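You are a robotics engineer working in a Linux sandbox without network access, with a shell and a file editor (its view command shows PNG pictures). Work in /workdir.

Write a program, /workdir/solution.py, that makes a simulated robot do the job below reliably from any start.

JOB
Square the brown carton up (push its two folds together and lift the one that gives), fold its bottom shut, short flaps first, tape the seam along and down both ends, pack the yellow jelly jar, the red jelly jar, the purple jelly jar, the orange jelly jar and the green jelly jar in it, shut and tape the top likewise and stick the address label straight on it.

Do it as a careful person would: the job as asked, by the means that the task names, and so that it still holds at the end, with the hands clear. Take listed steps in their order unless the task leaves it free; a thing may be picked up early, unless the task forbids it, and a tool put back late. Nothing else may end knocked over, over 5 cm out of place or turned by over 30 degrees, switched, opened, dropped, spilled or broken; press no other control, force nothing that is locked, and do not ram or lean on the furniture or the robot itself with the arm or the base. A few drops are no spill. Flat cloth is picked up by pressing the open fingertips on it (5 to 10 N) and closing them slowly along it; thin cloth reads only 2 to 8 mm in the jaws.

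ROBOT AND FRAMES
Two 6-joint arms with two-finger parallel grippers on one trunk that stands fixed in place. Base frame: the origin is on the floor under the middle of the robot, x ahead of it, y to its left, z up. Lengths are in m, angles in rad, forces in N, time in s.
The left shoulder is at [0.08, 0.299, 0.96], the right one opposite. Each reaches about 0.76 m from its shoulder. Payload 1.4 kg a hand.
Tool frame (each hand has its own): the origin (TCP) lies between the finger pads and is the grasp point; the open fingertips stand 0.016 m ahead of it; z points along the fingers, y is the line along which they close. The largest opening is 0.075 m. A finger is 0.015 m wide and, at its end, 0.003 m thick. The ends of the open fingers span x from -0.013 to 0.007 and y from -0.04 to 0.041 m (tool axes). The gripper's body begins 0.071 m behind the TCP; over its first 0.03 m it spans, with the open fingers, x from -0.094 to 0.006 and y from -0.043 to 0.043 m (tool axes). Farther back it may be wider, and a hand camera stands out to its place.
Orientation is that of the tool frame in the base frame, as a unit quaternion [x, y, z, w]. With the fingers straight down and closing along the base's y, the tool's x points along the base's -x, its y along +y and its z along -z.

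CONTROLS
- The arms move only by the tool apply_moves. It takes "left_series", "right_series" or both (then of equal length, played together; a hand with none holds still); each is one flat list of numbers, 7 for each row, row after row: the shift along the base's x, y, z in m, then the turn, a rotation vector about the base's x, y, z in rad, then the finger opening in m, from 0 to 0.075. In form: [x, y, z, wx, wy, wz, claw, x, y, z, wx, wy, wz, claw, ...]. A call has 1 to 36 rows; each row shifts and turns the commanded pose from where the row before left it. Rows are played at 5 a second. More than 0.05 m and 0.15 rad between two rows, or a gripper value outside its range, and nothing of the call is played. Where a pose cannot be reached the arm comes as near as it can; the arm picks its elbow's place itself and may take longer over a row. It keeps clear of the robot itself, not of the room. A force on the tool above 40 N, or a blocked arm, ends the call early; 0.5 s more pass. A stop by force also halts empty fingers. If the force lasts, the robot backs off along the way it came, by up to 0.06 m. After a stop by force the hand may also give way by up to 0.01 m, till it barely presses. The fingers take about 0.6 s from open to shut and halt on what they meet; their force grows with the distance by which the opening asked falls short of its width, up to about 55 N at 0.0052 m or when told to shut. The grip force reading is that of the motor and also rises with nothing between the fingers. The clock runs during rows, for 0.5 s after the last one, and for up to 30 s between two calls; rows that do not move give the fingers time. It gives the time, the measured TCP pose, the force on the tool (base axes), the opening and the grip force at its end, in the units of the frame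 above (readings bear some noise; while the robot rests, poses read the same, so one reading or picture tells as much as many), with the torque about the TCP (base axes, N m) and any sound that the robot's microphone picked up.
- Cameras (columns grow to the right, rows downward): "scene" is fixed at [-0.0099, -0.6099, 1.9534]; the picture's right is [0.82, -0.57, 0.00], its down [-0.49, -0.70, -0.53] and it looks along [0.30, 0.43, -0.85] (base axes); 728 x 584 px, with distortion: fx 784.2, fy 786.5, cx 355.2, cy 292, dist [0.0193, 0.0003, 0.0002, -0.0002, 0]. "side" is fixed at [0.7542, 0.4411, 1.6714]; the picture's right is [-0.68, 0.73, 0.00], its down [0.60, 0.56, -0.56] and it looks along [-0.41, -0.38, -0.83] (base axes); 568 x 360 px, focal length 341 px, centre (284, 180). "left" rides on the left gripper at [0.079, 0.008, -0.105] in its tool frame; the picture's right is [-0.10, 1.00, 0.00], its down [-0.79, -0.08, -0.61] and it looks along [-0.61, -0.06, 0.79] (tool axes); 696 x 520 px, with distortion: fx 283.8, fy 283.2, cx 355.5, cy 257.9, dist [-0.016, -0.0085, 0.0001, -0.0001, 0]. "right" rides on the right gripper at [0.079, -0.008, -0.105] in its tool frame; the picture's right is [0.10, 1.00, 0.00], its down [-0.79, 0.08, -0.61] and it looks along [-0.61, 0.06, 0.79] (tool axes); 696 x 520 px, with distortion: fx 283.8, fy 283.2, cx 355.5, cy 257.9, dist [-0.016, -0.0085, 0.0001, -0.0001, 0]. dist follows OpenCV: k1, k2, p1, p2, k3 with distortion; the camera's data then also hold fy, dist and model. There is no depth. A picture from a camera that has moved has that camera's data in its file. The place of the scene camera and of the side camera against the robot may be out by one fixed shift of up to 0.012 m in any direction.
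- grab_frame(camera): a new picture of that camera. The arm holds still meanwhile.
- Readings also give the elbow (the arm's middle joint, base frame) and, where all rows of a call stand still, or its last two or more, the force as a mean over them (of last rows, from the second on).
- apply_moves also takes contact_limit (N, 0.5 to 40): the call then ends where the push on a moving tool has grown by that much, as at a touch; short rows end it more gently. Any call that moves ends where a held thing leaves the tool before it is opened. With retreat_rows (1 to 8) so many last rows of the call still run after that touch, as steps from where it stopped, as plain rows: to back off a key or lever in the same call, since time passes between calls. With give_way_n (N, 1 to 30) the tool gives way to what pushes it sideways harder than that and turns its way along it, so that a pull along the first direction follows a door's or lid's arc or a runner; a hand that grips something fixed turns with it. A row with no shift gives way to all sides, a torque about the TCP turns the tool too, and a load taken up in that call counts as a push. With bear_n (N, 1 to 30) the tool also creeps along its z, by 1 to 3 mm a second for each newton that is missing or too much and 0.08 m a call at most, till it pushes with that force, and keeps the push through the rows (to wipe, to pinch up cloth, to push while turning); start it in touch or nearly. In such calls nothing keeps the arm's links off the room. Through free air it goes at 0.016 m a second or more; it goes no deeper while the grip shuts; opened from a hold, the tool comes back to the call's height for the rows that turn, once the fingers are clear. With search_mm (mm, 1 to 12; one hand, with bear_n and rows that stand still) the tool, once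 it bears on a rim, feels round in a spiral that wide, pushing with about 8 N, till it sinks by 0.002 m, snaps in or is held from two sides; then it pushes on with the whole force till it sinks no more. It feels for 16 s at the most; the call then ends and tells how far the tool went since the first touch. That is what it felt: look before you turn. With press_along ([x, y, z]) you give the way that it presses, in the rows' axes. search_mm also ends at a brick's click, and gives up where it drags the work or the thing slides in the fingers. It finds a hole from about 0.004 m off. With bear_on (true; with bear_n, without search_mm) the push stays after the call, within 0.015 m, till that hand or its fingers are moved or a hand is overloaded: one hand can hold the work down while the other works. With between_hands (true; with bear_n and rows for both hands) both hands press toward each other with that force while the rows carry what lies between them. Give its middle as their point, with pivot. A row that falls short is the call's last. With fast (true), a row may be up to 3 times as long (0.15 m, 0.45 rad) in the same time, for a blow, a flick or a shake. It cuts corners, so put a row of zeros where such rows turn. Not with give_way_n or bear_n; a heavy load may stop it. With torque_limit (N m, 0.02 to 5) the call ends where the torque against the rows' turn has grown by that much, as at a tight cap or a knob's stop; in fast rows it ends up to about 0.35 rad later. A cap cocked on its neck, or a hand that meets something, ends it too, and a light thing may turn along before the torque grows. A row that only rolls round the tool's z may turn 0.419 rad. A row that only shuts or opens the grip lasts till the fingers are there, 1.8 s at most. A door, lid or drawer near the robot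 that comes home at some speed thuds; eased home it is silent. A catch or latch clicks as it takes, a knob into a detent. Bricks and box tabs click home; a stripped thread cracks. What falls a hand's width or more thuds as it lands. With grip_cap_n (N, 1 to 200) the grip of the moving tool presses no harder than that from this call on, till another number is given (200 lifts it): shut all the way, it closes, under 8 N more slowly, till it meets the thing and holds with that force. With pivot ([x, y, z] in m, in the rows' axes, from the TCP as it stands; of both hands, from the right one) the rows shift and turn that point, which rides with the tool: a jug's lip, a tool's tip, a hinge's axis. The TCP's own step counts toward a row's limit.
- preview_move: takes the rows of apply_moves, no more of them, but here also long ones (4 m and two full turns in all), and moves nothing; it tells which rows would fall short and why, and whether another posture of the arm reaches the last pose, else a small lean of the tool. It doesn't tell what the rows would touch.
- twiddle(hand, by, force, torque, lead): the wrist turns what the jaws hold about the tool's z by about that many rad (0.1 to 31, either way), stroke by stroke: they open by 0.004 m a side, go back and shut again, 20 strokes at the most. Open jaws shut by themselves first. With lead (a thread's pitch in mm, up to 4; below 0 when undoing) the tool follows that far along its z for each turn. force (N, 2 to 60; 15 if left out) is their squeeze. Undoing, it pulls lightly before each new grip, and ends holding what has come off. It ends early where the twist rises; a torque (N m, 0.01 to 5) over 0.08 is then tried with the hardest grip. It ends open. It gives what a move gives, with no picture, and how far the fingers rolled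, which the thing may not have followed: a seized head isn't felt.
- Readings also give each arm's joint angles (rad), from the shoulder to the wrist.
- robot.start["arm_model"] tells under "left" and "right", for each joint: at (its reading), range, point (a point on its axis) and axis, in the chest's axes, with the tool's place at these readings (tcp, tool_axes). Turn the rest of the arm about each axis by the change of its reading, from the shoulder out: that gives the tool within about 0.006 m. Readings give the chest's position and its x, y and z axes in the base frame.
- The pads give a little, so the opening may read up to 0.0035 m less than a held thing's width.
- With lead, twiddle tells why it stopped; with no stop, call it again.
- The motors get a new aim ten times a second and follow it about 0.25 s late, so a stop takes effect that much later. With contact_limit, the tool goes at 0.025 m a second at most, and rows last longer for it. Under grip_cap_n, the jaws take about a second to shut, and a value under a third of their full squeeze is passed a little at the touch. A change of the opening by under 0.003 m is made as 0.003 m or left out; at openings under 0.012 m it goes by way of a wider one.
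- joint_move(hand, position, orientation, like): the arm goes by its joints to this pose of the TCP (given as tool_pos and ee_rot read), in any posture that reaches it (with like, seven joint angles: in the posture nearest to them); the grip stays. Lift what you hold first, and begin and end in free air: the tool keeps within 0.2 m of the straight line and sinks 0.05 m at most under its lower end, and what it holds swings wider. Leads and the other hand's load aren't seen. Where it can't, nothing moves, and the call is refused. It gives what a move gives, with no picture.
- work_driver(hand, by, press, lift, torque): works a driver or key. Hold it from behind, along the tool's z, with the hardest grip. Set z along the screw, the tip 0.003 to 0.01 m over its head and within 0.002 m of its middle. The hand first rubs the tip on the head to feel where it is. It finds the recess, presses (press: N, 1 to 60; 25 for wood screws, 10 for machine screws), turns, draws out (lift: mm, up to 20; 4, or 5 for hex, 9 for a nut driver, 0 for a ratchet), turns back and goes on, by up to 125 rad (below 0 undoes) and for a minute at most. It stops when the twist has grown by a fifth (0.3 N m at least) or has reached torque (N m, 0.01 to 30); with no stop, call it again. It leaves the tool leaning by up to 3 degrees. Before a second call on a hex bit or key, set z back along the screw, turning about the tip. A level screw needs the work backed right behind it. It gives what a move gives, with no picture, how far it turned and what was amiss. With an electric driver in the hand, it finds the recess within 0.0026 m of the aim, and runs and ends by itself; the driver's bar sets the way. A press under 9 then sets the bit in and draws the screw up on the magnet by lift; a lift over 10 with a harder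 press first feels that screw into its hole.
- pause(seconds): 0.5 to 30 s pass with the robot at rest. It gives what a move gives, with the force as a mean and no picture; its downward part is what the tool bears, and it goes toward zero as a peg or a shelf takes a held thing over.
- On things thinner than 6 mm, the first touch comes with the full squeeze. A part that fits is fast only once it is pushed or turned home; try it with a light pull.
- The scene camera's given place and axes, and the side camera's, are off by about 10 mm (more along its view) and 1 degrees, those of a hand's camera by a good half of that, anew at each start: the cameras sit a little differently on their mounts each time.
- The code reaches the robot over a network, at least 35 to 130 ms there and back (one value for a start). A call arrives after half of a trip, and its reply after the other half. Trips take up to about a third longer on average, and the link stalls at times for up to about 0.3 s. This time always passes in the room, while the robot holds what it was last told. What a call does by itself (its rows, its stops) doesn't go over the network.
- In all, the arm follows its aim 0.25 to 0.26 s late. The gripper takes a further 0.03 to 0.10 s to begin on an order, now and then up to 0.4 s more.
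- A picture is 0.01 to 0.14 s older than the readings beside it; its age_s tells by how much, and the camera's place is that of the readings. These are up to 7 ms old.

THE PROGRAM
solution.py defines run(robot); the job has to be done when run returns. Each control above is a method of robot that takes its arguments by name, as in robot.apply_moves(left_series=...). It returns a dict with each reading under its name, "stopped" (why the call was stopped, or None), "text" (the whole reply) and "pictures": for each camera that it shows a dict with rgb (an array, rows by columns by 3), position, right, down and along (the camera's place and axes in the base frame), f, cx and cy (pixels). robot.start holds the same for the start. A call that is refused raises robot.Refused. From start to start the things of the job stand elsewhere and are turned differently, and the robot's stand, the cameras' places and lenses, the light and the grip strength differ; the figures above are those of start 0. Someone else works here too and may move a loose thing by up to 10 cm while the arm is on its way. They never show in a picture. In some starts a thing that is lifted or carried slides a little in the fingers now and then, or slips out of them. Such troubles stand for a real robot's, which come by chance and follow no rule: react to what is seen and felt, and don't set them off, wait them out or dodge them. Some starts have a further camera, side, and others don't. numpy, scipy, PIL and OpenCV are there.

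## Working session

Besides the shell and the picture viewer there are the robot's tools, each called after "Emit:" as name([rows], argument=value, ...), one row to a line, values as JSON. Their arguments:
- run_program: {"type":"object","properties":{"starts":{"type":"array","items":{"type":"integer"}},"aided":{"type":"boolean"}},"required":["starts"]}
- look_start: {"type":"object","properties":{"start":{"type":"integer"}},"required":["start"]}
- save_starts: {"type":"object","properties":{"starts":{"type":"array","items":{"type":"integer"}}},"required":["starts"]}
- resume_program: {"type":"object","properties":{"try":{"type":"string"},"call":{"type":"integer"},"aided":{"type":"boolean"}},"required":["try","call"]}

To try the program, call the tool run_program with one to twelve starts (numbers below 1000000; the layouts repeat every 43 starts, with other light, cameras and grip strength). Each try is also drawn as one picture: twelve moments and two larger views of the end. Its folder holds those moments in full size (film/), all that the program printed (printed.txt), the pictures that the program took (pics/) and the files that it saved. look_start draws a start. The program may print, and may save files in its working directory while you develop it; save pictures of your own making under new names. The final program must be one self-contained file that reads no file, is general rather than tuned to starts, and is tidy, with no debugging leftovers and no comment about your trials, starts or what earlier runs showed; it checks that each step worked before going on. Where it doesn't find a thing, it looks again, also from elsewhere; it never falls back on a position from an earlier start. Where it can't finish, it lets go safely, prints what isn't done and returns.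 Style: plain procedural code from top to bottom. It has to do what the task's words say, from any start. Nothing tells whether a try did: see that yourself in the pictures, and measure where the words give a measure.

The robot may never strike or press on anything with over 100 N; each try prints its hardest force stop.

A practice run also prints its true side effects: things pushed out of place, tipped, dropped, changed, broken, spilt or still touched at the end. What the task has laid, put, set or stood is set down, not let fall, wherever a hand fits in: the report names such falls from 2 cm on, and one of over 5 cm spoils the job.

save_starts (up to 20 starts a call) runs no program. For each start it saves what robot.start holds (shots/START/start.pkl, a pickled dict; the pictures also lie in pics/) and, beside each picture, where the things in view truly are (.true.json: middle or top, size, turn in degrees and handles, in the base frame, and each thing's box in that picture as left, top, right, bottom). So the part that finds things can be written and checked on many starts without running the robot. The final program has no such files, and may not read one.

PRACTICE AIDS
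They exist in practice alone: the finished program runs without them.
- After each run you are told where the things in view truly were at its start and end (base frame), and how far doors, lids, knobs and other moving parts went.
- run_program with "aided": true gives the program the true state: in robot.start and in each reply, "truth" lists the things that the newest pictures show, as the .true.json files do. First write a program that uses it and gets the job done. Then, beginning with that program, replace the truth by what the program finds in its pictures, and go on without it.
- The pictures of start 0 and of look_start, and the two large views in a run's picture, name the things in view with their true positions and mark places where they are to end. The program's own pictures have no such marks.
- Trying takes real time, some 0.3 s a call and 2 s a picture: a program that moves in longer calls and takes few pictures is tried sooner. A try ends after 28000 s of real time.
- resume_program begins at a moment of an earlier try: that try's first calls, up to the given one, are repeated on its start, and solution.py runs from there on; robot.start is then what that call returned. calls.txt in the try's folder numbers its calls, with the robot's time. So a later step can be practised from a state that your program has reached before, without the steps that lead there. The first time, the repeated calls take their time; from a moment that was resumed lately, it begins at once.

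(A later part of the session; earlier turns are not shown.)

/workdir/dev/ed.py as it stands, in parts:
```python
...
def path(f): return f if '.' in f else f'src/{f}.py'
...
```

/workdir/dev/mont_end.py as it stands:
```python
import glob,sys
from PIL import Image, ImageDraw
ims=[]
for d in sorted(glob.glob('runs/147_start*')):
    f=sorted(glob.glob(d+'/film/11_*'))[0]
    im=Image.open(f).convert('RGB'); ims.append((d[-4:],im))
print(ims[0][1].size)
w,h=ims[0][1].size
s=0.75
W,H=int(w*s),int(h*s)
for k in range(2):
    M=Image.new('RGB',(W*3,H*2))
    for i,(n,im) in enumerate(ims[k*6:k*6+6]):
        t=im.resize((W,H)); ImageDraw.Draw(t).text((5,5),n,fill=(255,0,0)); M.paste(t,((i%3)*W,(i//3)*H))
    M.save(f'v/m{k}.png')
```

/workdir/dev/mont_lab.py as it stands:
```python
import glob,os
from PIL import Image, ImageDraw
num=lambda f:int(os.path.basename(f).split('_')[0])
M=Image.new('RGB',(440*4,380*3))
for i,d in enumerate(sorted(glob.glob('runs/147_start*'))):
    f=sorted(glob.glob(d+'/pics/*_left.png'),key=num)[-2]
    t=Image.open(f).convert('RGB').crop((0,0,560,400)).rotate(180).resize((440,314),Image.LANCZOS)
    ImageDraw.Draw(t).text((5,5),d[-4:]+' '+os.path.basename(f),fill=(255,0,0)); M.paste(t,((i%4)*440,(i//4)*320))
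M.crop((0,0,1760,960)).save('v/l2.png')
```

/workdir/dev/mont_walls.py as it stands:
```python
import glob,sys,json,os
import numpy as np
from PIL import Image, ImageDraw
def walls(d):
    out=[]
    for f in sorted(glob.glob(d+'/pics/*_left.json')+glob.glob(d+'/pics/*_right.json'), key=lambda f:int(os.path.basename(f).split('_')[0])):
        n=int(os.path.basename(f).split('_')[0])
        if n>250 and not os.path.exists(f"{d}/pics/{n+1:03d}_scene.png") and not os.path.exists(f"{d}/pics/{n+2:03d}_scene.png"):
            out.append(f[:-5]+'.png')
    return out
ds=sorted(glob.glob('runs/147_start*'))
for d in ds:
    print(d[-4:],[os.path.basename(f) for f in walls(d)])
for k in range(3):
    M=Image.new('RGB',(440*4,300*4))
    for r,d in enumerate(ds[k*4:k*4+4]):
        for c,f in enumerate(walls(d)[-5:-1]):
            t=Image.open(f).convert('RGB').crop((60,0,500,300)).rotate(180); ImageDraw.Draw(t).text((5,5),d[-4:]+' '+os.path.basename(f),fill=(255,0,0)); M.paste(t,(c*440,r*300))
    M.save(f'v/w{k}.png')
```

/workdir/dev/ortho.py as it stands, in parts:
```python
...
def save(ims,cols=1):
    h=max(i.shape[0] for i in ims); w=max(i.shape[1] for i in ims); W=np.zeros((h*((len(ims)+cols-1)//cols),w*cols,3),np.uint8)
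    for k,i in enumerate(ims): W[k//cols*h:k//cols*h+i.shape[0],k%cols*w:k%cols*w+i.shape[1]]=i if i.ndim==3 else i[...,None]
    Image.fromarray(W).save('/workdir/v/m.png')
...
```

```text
truly, at the end (base frame, m): brown carton middle [0.538, -0.149, 0.792], turned -160.0 degrees; jelly jar middle [0.577, -0.037, 0.78], turned -116.0 degrees; brown carton inside top [0.512, -0.077, 0.748], turned -160.0 degrees; jelly jar middle [0.435, -0.089, 0.78], turned -96.0 degrees; jelly jar middle [0.488, -0.132, 0.78], turned 166.0 degrees; jelly jar middle [0.553, -0.107, 0.779], turned -113.0 degrees; address label middle [0.497, -0.054, 0.845], turned -71.0 degrees; brown carton right top flap middle [0.44, -0.102, 0.839], turned to 89.9 degrees (shut 90.0, open 0.0); brown carton right wall middle [0.405, -0.116, 0.792], turned to 88.3 degrees (shut 90.0, open 0.0); brown carton front top flap middle [0.525, -0.113, 0.843], turned to 89.9 degrees (shut 90.0, open 0.0); brown carton back top flap middle [0.494, -0.042, 0.843], turned to 90.2 degrees (shut 90.0, open 0.0); label feeder middle [0.566, 0.205, 0.777], turned -90.0 degrees; red tape gun middle [0.506, -0.407, 0.769], turned 5.0 degrees; brown carton back wall middle [0.481, -0.006, 0.792], turned to 91.7 degrees (shut 90.0, open 0.0); brown carton front bottom flap middle [0.525, -0.113, 0.742], turned to 90.0 degrees (shut 90.0, open 0.0); gift tag box middle [0.57, 0.435, 0.755], turned -82.0 degrees
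truly, parts that move: brown carton right bottom flap turns from 90 (shut) to 0 (open) degrees: -0 at the start, -0.9 to 99.5 on the way, 89.7 at the end; brown carton back bottom flap turns from 90 (shut) to 0 (open) degrees: 0 at the start, -13 to 90.3 on the way, 90 at the end; brown carton right wall turns from 90 (shut) to 0 (open) degrees: 2 at the start, 2 to 92 on the way, 88.3 at the end; brown carton back wall turns from 90 (shut) to 0 (open) degrees: 178 at the start, 72.5 to 178 on the way, 91.7 at the end; brown carton right top flap turns from 90 (shut) to 0 (open) degrees: -0 at the start, -0 to 109.7 on the way, 89.9 at the end; brown carton back top flap turns from 90 (shut) to 0 (open) degrees: 0 at the start, -6.8 to 90.3 on the way, 90.2 at the end; brown carton left bottom flap turns from 90 (shut) to 0 (open) degrees: 0 at the start, 0 to 95.9 on the way, 89.7 at the end; brown carton left wall turns from 90 (shut) to 0 (open) degrees: 2 at the start, 2 to 107.5 on the way, 88.3 at the end
The carton is packed, taped and labelled.

start 3044: the program ran to its end; ended at 1294 s after 875 calls; force stops 0; side effects: none; picture: runs/148_start3044/film.png
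truly, at the start (base frame, m): brown carton middle [0.4, 0.048, 0.743], turned -109.0 degrees; jelly jar middle [0.625, 0.21, 0.772], turned -7.0 degrees; brown carton inside top [0.357, 0.062, 0.82], turned -109.0 degrees; jelly jar middle [0.356, 0.357, 0.772], turned 75.0 degrees; jelly jar middle [0.371, 0.535, 0.772], turned 155.0 degrees; jelly jar middle [0.406, -0.455, 0.772], turned -54.0 degrees; jelly jar middle [0.4, -0.371, 0.772], turned -110.0 degrees; address label middle [0.58, 0.36, 0.815], turned -96.0 degrees; red tape gun middle [0.485, -0.212, 0.769], turned 11.0 degrees; brown carton right top flap middle [0.421, -0.155, 0.745], turned to 0.3 degrees (shut 90.0, open 0.0); brown carton right wall middle [0.341, -0.127, 0.744], turned to 2.0 degrees (shut 90.0, open 0.0); parcel twine middle [0.61, -0.44, 0.778], turned -90.0 degrees; brown carton right bottom flap middle [0.26, -0.1, 0.744], turned to -0.0 degrees (shut 90.0, open 0.0); brown carton back top flap middle [0.436, -0.123, 0.751], turned to 0.2 degrees (shut 90.0, open 0.0); brown carton back wall middle [0.352, -0.094, 0.751], turned to 178.0 degrees (shut 90.0, open 0.0); gift tag box middle [0.57, 0.585, 0.755], turned -82.0 degrees
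truly, at the end (base frame, m): brown carton middle [0.508, -0.111, 0.792], turned -164.0 degrees; jelly jar middle [0.551, -0.003, 0.78], turned 95.0 degrees; brown carton inside top [0.487, -0.037, 0.748], turned -164.0 degrees; jelly jar middle [0.41, -0.044, 0.78], turned 78.0 degrees; jelly jar middle [0.481, -0.022, 0.776], turned -46.0 degrees; jelly jar middle [0.46, -0.086, 0.779], turned 67.0 degrees; jelly jar middle [0.537, -0.068, 0.779], turned 9.0 degrees; address label middle [0.479, -0.013, 0.845], turned -74.0 degrees; brown carton right top flap middle [0.414, -0.057, 0.839], turned to 89.9 degrees (shut 90.0, open 0.0); brown carton right wall middle [0.378, -0.068, 0.792], turned to 88.9 degrees (shut 90.0, open 0.0); brown carton front top flap middle [0.497, -0.075, 0.843], turned to 89.9 degrees (shut 90.0, open 0.0); red tape gun middle [0.493, -0.209, 0.769], turned 10.0 degrees; brown carton back wall middle [0.463, 0.036, 0.792], turned to 91.1 degrees (shut 90.0, open 0.0); brown carton back top flap middle [0.474, -0.001, 0.843], turned to 90.2 degrees (shut 90.0, open 0.0); brown carton front bottom flap middle [0.497, -0.075, 0.742], turned to 90.0 degrees (shut 90.0, open 0.0); label feeder middle [0.605, 0.357, 0.777], turned -96.0 degrees
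truly, parts that move: brown carton right top flap turns from 90 (shut) to 0 (open) degrees: 0.3 at the start, 0.3 to 109.7 on the way, 89.9 at the end; brown carton right wall turns from 90 (shut) to 0 (open) degrees: 2 at the start, 2 to 90.7 on the way, 88.9 at the end; brown carton right bottom flap turns from 90 (shut) to 0 (open) degrees: -0 at the start, -1.2 to 103.5 on the way, 89.7 at the end; brown carton back top flap turns from 90 (shut) to 0 (open) degrees: 0.2 at the start, -7 to 90.3 on the way, 90.2 at the end; brown carton back wall turns from 90 (shut) to 0 (open) degrees: 178 at the start, 70.6 to 178 on the way, 91.1 at the end; brown carton left bottom flap turns from 90 (shut) to 0 (open) degrees: 0 at the start, 0 to 94.5 on the way, 89.7 at the end; brown carton left wall turns from 90 (shut) to 0 (open) degrees: 2 at the start, 2 to 109.4 on the way, 88.9 at the end; brown carton front bottom flap turns from 90 (shut) to 0 (open) degrees: 0 at the start, -9.8 to 90.3 on the way, 90 at the end
The carton is packed, taped and labelled.

start 3048: the program ran to its end; ended at 1052 s after 733 calls; force stops 0; side effects: pc jar was dropped, not set down; jelly jar was let fall 14 cm into its place; picture: runs/148_start3048/film.png
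truly, at the start (base frame, m): jelly jar middle [0.417, 0.36, 0.772], turned 142.0 degrees; brown carton inside top [0.45, 0.135, 0.818], turned -90.0 degrees; jelly jar middle [0.391, 0.519, 0.772], turned 54.0 degrees; jelly jar middle [0.467, 0.465, 0.772], turned -90.0 degrees; jelly jar middle [0.546, -0.446, 0.772], turned 9.0 degrees; jelly jar middle [0.383, -0.441, 0.772], turned 174.0 degrees; address label middle [0.59, 0.355, 0.815], turned -90.0 degrees; red tape gun middle [0.539, -0.253, 0.769], turned 5.0 degrees; parcel twine middle [0.66, -0.44, 0.778], turned -90.0 degrees; brown carton right bottom flap middle [0.41, -0.05, 0.744], turned to -0.0 degrees (shut 90.0, open 0.0)
truly, at the end (base frame, m): brown carton middle [0.485, 0.005, 0.792], turned -116.0 degrees; jelly jar middle [0.436, 0.112, 0.78], turned 19.0 degrees; brown carton inside top [0.416, 0.038, 0.748], turned -116.0 degrees; jelly jar middle [0.53, 0.377, 0.765], turned -95.0 degrees; jelly jar middle [0.467, 0.465, 0.773], turned -90.0 degrees; jelly jar middle [0.546, -0.446, 0.772], turned 9.0 degrees; jelly jar middle [0.383, -0.441, 0.772], turned 174.0 degrees; address label middle [0.59, 0.355, 0.815], turned -90.0 degrees; brown carton right top flap middle [0.367, -0.063, 0.877], turned to 0.9 degrees (shut 90.0, open 0.0); brown carton back top flap middle [0.345, 0.068, 0.881], turned to 0.9 degrees (shut 90.0, open 0.0); brown carton left top flap middle [0.463, 0.138, 0.877], turned to -0.8 degrees (shut 90.0, open 0.0); brown carton right wall middle [0.366, -0.064, 0.792], turned to 88.6 degrees (shut 90.0, open 0.0); brown carton back wall middle [0.345, 0.069, 0.792], turned to 91.4 degrees (shut 90.0, open 0.0); brown carton left wall middle [0.463,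 0.138, 0.792], turned to 88.6 degrees (shut 90.0, open 0.0); brown carton front top flap middle [0.485, 0.005, 0.881], turned to -0.5 degrees (shut 90.0, open 0.0); red tape gun middle [0.538, -0.255, 0.769], turned 6.0 degrees
truly, parts that move: brown carton right bottom flap turns from 90 (shut) to 0 (open) degrees: -0 at the start, -1.6 to 105.2 on the way, 89.9 at the end; brown carton left bottom flap turns from 90 (shut) to 0 (open) degrees: 0 at the start, 0 to 98.7 on the way, 89.9 at the end; brown carton front bottom flap turns from 90 (shut) to 0 (open) degrees: 0 at the start, -4.3 to 90.3 on the way, 90.2 at the end; brown carton left wall turns from 90 (shut) to 0 (open) degrees: 2 at the start, 2 to 109.2 on the way, 88.6 at the end; brown carton left top flap turns from 90 (shut) to 0 (open) degrees: 0 at the start, -0.9 to 0 on the way, -0.8 at the end; brown carton front top flap turns from 90 (shut) to 0 (open) degrees: 0 at the start, -10.1 to 1.2 on the way, -0.5 at the end; brown carton back bottom flap turns from 90 (shut) to 0 (open) degrees: 0 at the start, -12.7 to 90.3 on the way, 90.2 at the end; brown carton right wall turns from 90 (shut) to 0 (open) degrees: 2 at the start, 2 to 94.2 on the way, 88.6 at the end
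pack jar: a move was stopped (stopped in row 6 (left hand): the held thing left the tool; the commanded pose is now the measured one)
pack jar: the red jar has fallen over where it cannot be gripped
pack jar: the red jar has fallen over where it cannot be gripped
pack jar: the red jar has fallen over where it cannot be gripped
pack jar: the red jar has fallen over where it cannot be gripped
pack jar: the red jar has fallen over where it cannot be gripped
pack jar: the red jar has fallen over where it cannot be gripped
Not done: packing the red jar, packing the purple jar, packing the orange jar, packing the green jar, shutting and taping the top, sticking the label on
```

```bash
cd /workdir && sed -i 's/147_start/148_start/; s/sorted(glob.glob(.runs\/148_start\*.))/sorted(d for d in glob.glob("runs\/148_start*") if not d.endswith("3048"))/' dev/mont_end.py dev/mont_walls.py dev/mont_lab.py && python3 dev/mont_end.py && python3 dev/mont_walls.py && python3 dev/mont_lab.py; cat runs/148_start3048/printed.txt; ls runs/148_start3048/film; sed -n '520,640p' runs/148_start3048/calls.txt | awk '{printf "%s:%s:%s ", $1,$2,substr($4,1,5)}'; echo; ls runs/148_start3048/pics | grep png | sort -n | tail -150 | tr '\n' ' '
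```

```text
(640, 400)
2185 ['433_left.png', '437_right.png', '949_left.png', '953_right.png', '1026_left.png']
3010 ['375_left.png', '379_right.png', '832_left.png', '836_right.png', '901_left.png']
3012 ['350_left.png', '354_right.png', '876_left.png', '880_right.png', '955_left.png']
3014 ['371_left.png', '375_right.png', '803_left.png', '807_right.png', '874_left.png']
3017 ['365_left.png', '369_right.png', '834_left.png', '838_right.png', '900_left.png']
3020 ['396_left.png', '400_right.png', '824_left.png', '828_right.png', '902_left.png']
3023 ['377_left.png', '381_right.png', '918_left.png', '922_right.png', '997_left.png']
3026 ['524_left.png', '528_right.png', '977_left.png', '981_right.png', '1045_left.png']
3029 ['420_left.png', '424_right.png', '880_left.png', '884_right.png', '958_left.png']
3044 ['367_left.png', '371_right.png', '826_left.png', '830_right.png', '904_left.png']
t445 ['392_left.png', '396_right.png', '846_left.png', '850_right.png', '913_left.png']
pack jar: a move was stopped (stopped in row 6 (left hand): the held thing left the tool; the commanded pose is now the measured one)
pack jar: the red jar has fallen over where it cannot be gripped
pack jar: the red jar has fallen over where it cannot be gripped
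pack jar: the red jar has fallen over where it cannot be gripped
pack jar: the red jar has fallen over where it cannot be gripped
pack jar: the red jar has fallen over where it cannot be gripped
pack jar: the red jar has fallen over where it cannot be gripped
Not done: packing the red jar, packing the purple jar, packing the orange jar, packing the green jar, shutting and taping the top, sticking the label on
00_0s.png
01_84s.png
02_157s.png
03_250s.png
04_401s.png
05_541s.png
06_596s.png
07_705s.png
08_838s.png
09_903s.png
10_971s.png
11_1052s.png
520:765.6:pause 521:765.7:grab_ 522:767.5:apply 523:768.5:pause 524:768.6:grab_ 525:770.4:apply 526:771.4:pause 527:771.5:grab_ 528:780.0:apply 529:781.4:apply 530:782.4:apply 531:783.8:apply 532:784.9:apply 533:786.1:apply 534:787.1:pause 535:787.2:grab_ 536:787.3:grab_ 537:787.4:grab_ 538:792.1:apply 539:793.1:pause 540:793.2:grab_ 541:795.6:apply 542:796.6:pause 543:796.7:grab_ 544:798.5:apply 545:799.5:pause 546:799.6:grab_ 547:801.4:apply 548:802.4:pause 549:802.5:grab_ 550:807.3:apply 551:808.3:pause 552:808.4:grab_ 553:810.2:apply 554:811.2:pause 555:811.3:grab_ 556:813.1:apply 557:816.0:apply 558:817.1:pause 559:817.1:grab_ 560:819.5:apply 561:820.6:pause 562:820.7:grab_ 563:822.5:apply 564:823.6:pause 565:823.6:grab_ 566:825.4:apply 567:826.5:pause 568:826.5:grab_ 569:831.3:apply 570:832.4:pause 571:832.5:grab_ 572:834.2:apply 573:835.3:pause 574:835.3:grab_ 575:837.1:apply 576:838.2:pause 577:838.2:grab_ 578:844.6:apply 579:846.0:apply 580:847.0:apply 581:848.3:apply 582:849.5:apply 583:850.7:apply 584:851.7:pause 585:851.8:grab_ 586:851.9:grab_ 587:851.9:grab_ 588:856.9:apply 589:857.9:pause 590:858.0:grab_ 591:860.4:apply 592:861.4:pause 593:861.5:grab_ 594:863.4:apply 595:864.4:pause 596:864.5:grab_ 597:866.3:apply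 598:867.3:pause 599:867.4:grab_ 600:872.2:apply 601:873.2:pause 602:873.3:grab_ 603:875.1:apply 604:876.1:pause 605:876.2:grab_ 606:878.0:apply 607:881.0:apply 608:882.0:pause 609:882.1:grab_ 610:884.5:apply 611:885.5:pause 612:885.6:grab_ 613:887.4:apply 614:888.4:pause 615:888.5:grab_ 616:890.3:apply 617:891.3:pause 618:891.4:grab_ 619:896.2:apply 620:897.3:pause 621:897.4:grab_ 622:899.1:apply 623:900.2:pause 624:900.3:grab_ 625:902.0:apply 626:903.1:pause 627:903.1:grab_ 628:911.9:apply 629:913.3:apply 630:914.3:apply 631:915.6:apply 632:916.8:apply 633:918.0:apply 634:919.0:pause 635:919.1:grab_ 636:919.1:grab_ 637:919.2:grab_ 638:923.9:apply 639:925.0:pause 640:925.0:grab_ 
164_scene.png 177_left.png 178_right.png 179_scene.png 184_left.png 185_right.png 186_scene.png 212_left.png 213_right.png 214_scene.png 227_left.png 228_right.png 229_scene.png 239_left.png 240_right.png 241_scene.png 244_right.png 245_scene.png 255_left.png 256_right.png 257_scene.png 295_left.png 296_right.png 297_scene.png 353_left.png 354_right.png 355_scene.png 358_left.png 362_right.png 367_left.png 368_right.png 369_scene.png 381_left.png 383_right.png 384_scene.png 387_left.png 388_right.png 389_scene.png 401_left.png 402_right.png 403_scene.png 410_left.png 411_scene.png 415_left.png 416_scene.png 427_left.png 428_right.png 429_scene.png 445_left.png 446_scene.png 450_left.png 451_scene.png 466_left.png 467_right.png 468_scene.png 471_left.png 472_scene.png 475_left.png 478_left.png 481_left.png 484_left.png 487_left.png 490_left.png 494_right.png 497_right.png 501_right.png 504_right.png 507_right.png 510_right.png 513_scene.png 521_left.png 522_right.png 523_scene.png 526_left.png 529_left.png 532_left.png 535_left.png 538_left.png 541_left.png 545_right.png 548_right.png 551_right.png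 555_right.png 558_right.png 561_right.png 564_scene.png 572_left.png 573_right.png 574_scene.png 577_left.png 580_left.png 583_left.png 586_left.png 589_left.png 592_left.png 596_right.png 599_right.png 602_right.png 605_right.png 609_right.png 612_right.png 615_scene.png 623_left.png 624_right.png 625_scene.png 628_left.png 631_left.png 634_left.png 637_left.png 640_left.png 643_left.png 647_right.png 650_right.png 653_right.png 656_right.png 660_right.png 663_right.png 666_scene.png 674_left.png 675_right.png 676_scene.png 679_left.png 682_left.png 685_left.png 688_left.png 691_left.png 694_left.png 698_right.png 701_right.png 704_right.png 707_right.png 710_right.png 714_right.png 717_scene.png 725_left.png 726_right.png 727_scene.png 730_left.png 733_left.png 736_left.png 739_left.png 742_left.png 745_left.png 749_right.png 752_right.png 755_right.png 758_right.png 761_right.png 764_right.png 767_scene.png 
```

View /workdir/runs/148_start3048/film.png

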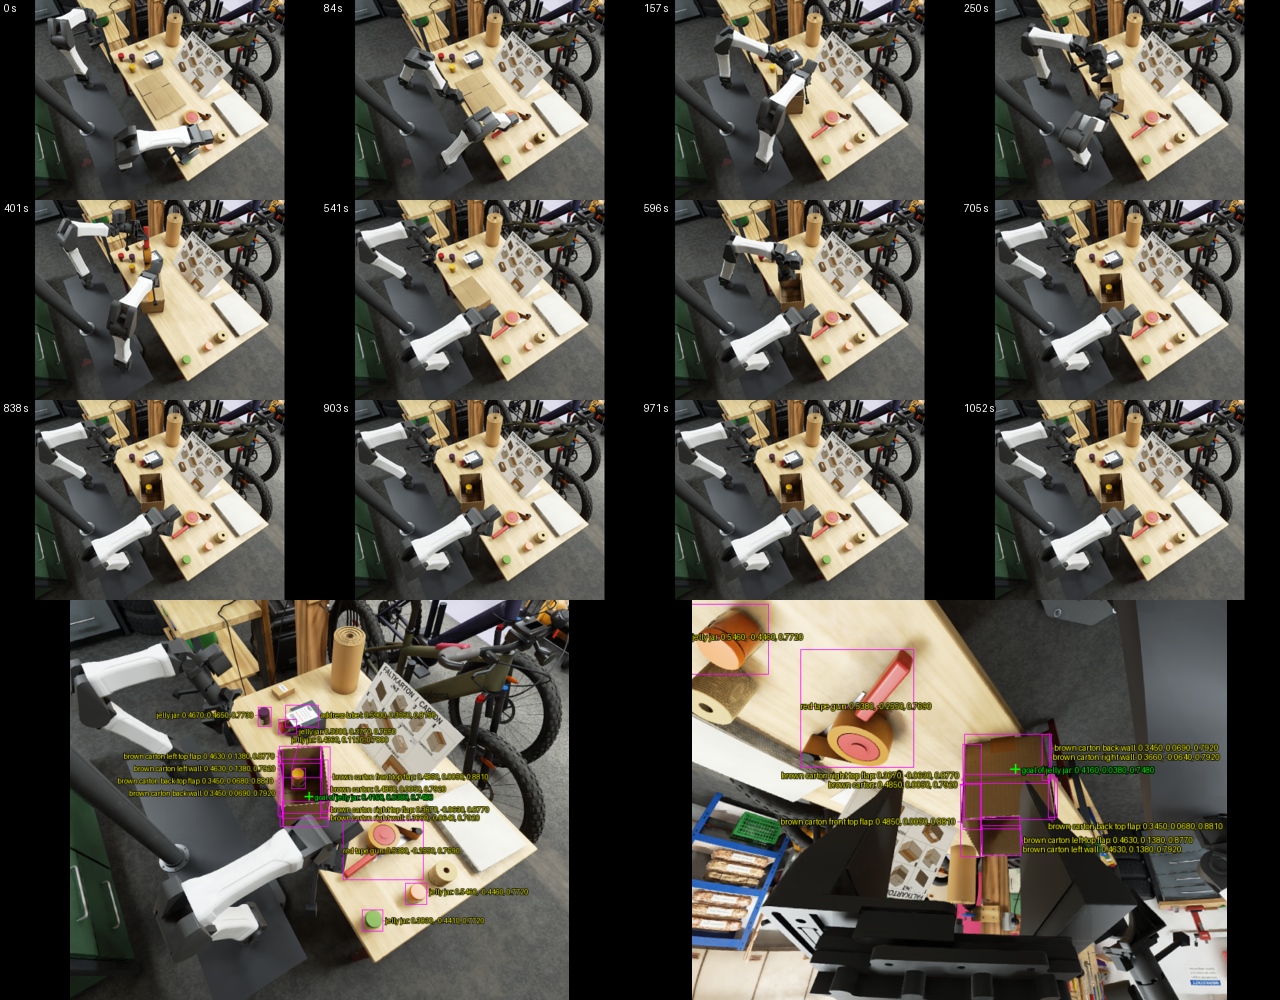

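View /workdir/v/l2.png

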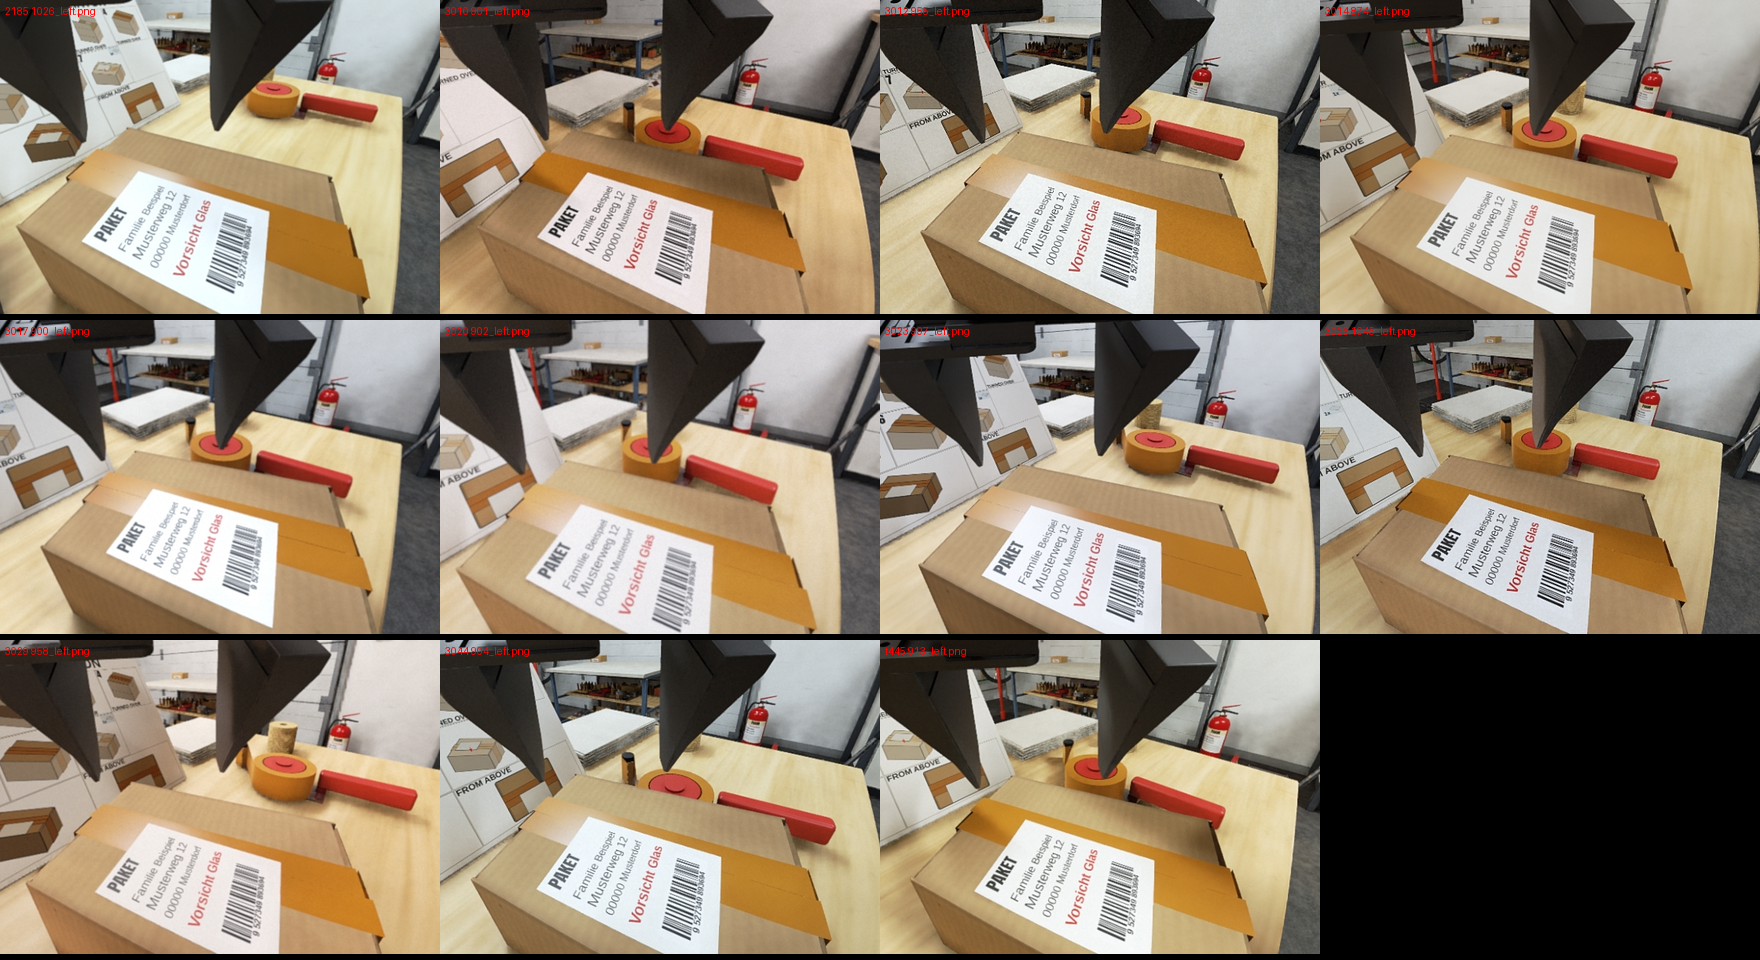

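```bash
cd /workdir && cat dev/mont_jars2.py; ls runs/148_start3029/pics | grep png | sort -n | sed -n '150,260p' | tr '\n' ' '
```

```text
from PIL import Image, ImageDraw
N={2000:574,2001:585,2002:589,2003:576,2004:636,2005:579,2006:633,2007:686,2008:569,2009:579,2010:588,2011:574}
M=Image.new('RGB',(320*6,240*4))
for i,(s,n) in enumerate(N.items()):
    for k,(dn,c) in enumerate(((2,'left'),(1,'right'))):
        t=Image.open(f'runs/143_start{s}/pics/{n-dn}_{c}.png').convert('RGB').crop((60,0,640,435)).resize((320,240),Image.LANCZOS).point(lambda v:int(255*(v/255)**0.7))
        ImageDraw.Draw(t).text((5,5),f'{s} {c}',fill=(255,0,0)); M.paste(t,(((i%3)*2+k)*320,(i//3)*240))
M.save('v/j.png')
653_left.png 654_right.png 655_scene.png 679_left.png 680_right.png 681_scene.png 694_left.png 695_right.png 696_scene.png 701_left.png 702_right.png 703_scene.png 728_left.png 729_right.png 730_scene.png 741_left.png 742_right.png 743_scene.png 753_left.png 754_right.png 755_scene.png 758_right.png 759_scene.png 767_left.png 768_right.png 769_scene.png 797_left.png 798_right.png 799_scene.png 806_left.png 807_right.png 808_scene.png 824_left.png 825_right.png 826_scene.png 875_left.png 876_right.png 877_scene.png 880_left.png 884_right.png 891_left.png 892_right.png 893_scene.png 894_left.png 895_right.png 896_scene.png 902_left.png 903_right.png 904_scene.png 908_left.png 909_scene.png 918_left.png 919_right.png 920_scene.png 923_left.png 924_right.png 925_scene.png 958_left.png 961_left.png 962_right.png 963_scene.png 
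```

View /workdir/v/w0.png

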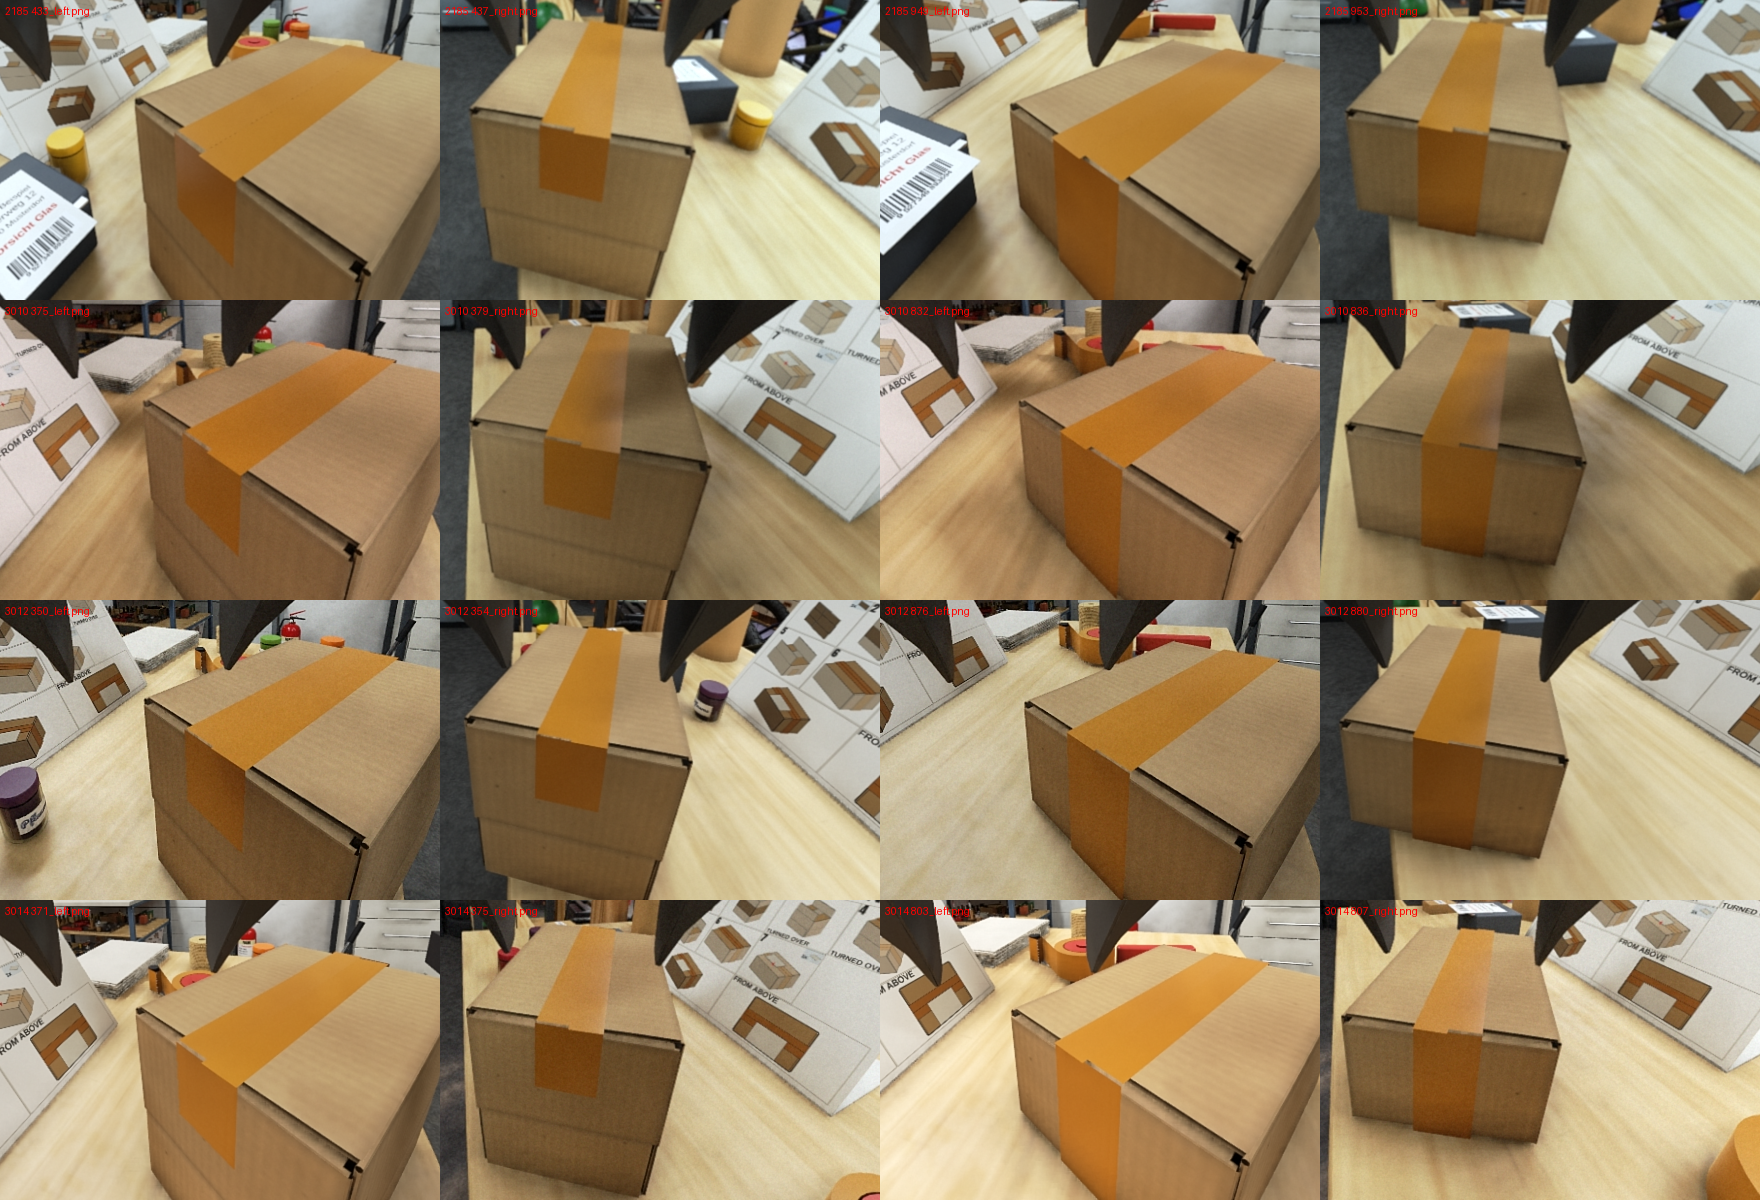

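View /workdir/v/w1.png

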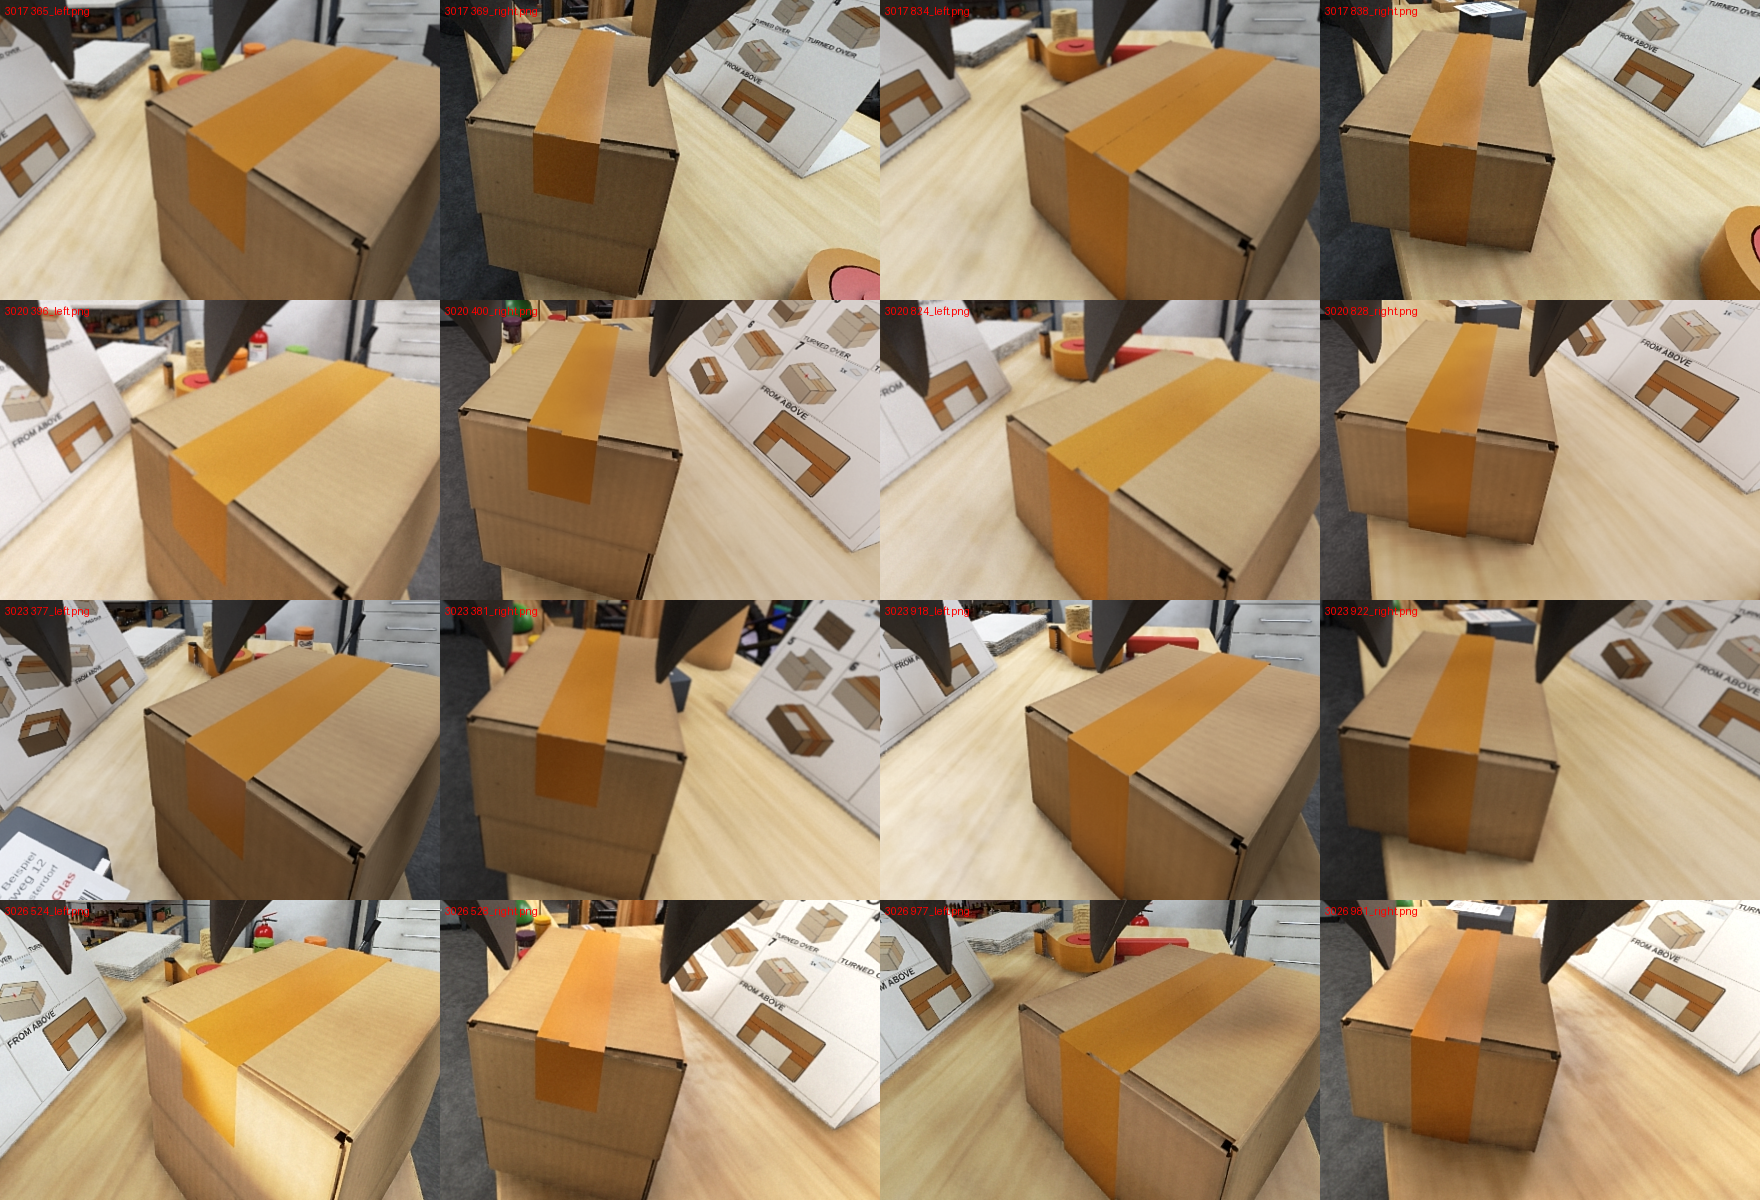

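View /workdir/v/w2.png

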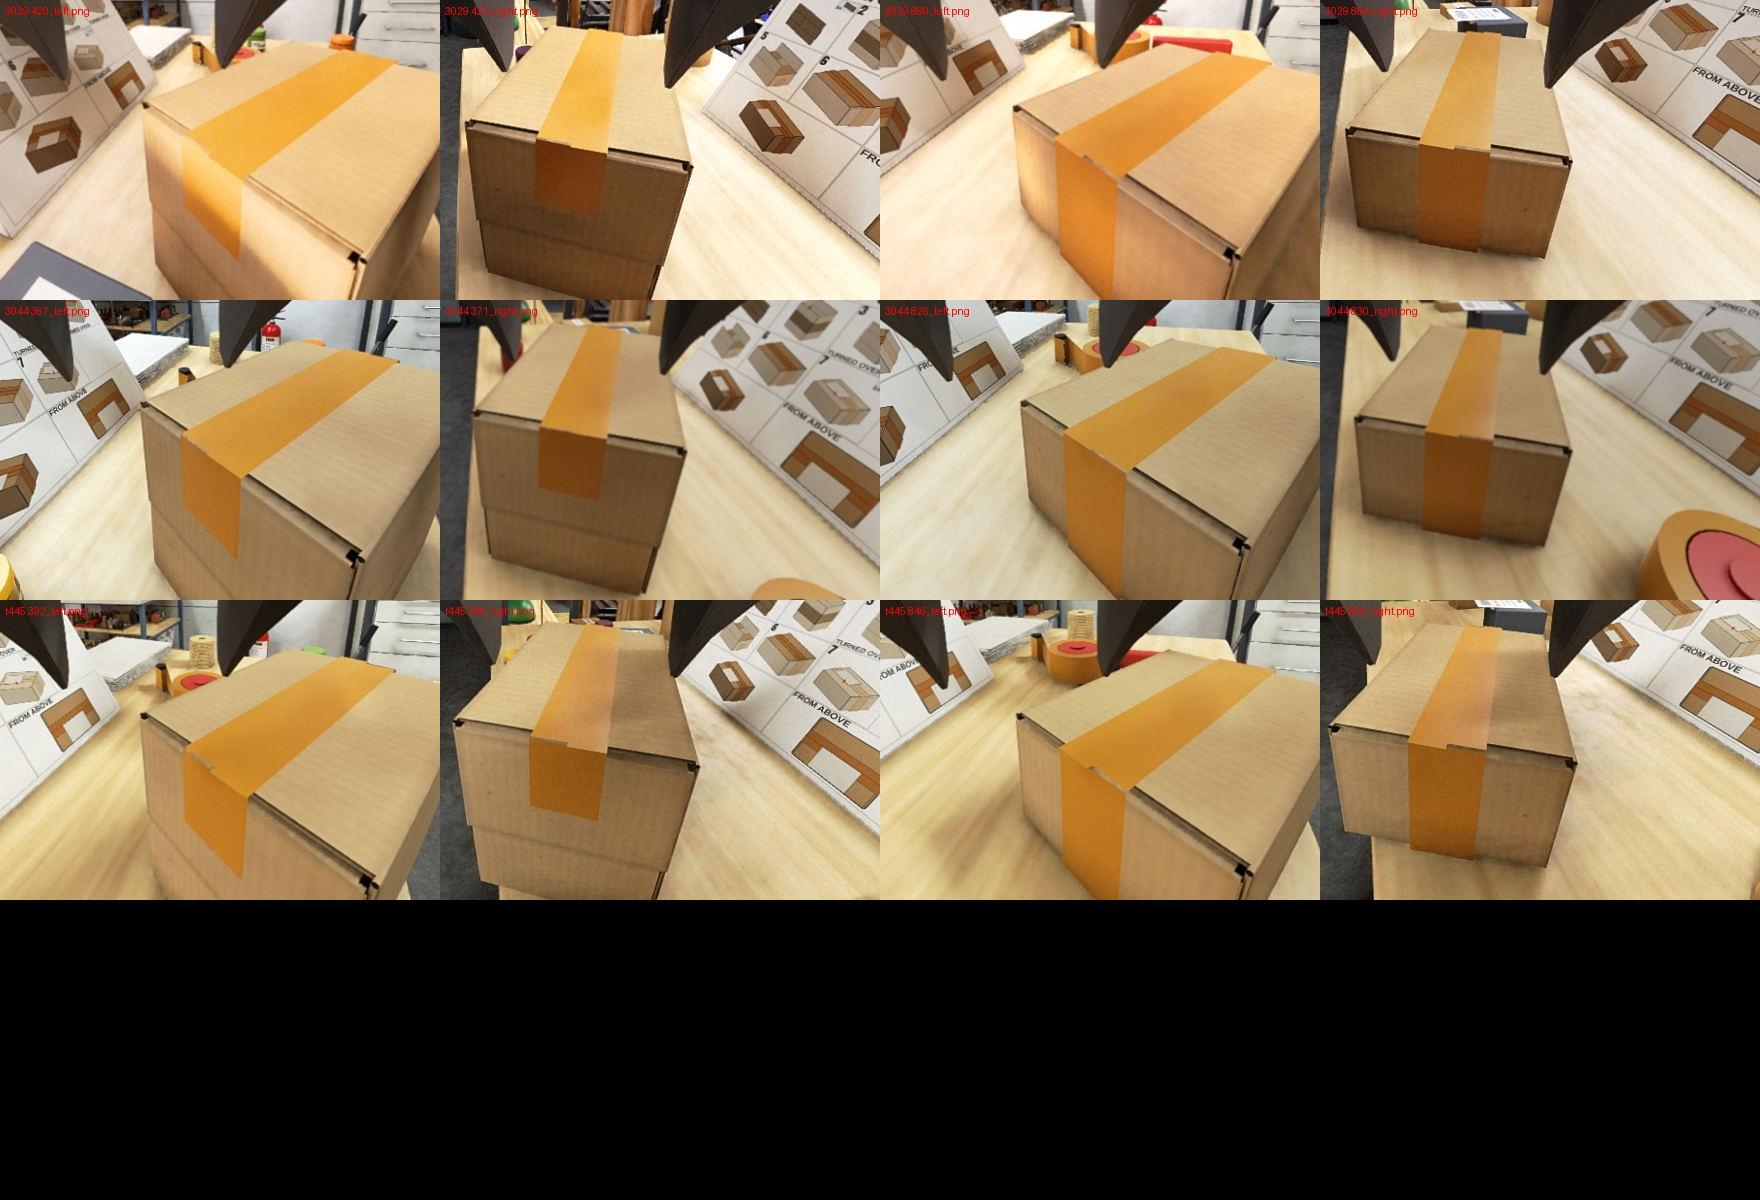

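```bash
cd /workdir && python3 - <<'E'
import glob,os
from PIL import Image, ImageDraw
num=lambda f:int(os.path.basename(f).split('_')[0])
M=Image.new('RGB',(300*6,225*6))
for r,(s,w) in enumerate(((445,846),(3020,824),(3029,880))):
    fs=[f for f in sorted(glob.glob(f'runs/148_start{s}/pics/*_left.png')+glob.glob(f'runs/148_start{s}/pics/*_right.png'),key=num) if w-290<num(f)<w-195][-12:]
    for c,f in enumerate(fs):
        t=Image.open(f).convert('RGB').resize((300,225),Image.LANCZOS).point(lambda v:int(255*(v/255)**0.7))
        ImageDraw.Draw(t).text((5,5),f'{s} {os.path.basename(f)}',fill=(255,0,0)); M.paste(t,((c%6)*300,(2*r+c//6)*225))
M.save('v/j.png')
fs=[f for f in sorted(glob.glob('runs/148_start3012/pics/*_left.png'),key=num) if 440<num(f)<600][:18]
M=Image.new('RGB',(300*6,225*3))
for c,f in enumerate(fs):
    t=Image.open(f).convert('RGB').resize((300,225),Image.LANCZOS)
    ImageDraw.Draw(t).text((5,5),os.path.basename(f),fill=(255,0,0)); M.paste(t,((c%6)*300,(c//6)*225))
M.save('v/p.png')
E
grep -n -B12 -A3 "no longer between" solution.py | head -60
```

```text
2318-
2319-def take_jar(hand, name, tilt):
2320-    def grip_on(jar):
2321-        heading, fit = jar_heading(hand, name, jar.p, tilt)
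2322-        if fit < TIGHT:
2323-            raise Trouble(f"the {name} jar cannot be gripped")
2324-        return jar_grip(jar.p, heading, tilt)
2325-
2326-    goal = approach(hand, name, grip_on, 0.07)
2327-    move(hand, backed(goal, 0.03), speed=0.1)
2328-    settle(hand, within=0.003)
2329-    if S.attempt < 3 and has_moved(name, hand):
2330:        raise Trouble(f"the {name} jar is no longer between the fingers")
2331-    move(hand, goal, speed=0.06)
2332-    if miss(hand)[:3] @ goal[1][:, 2] > 0.012:
2333-        raise Trouble(f"something keeps the fingers from the {name} jar")
```

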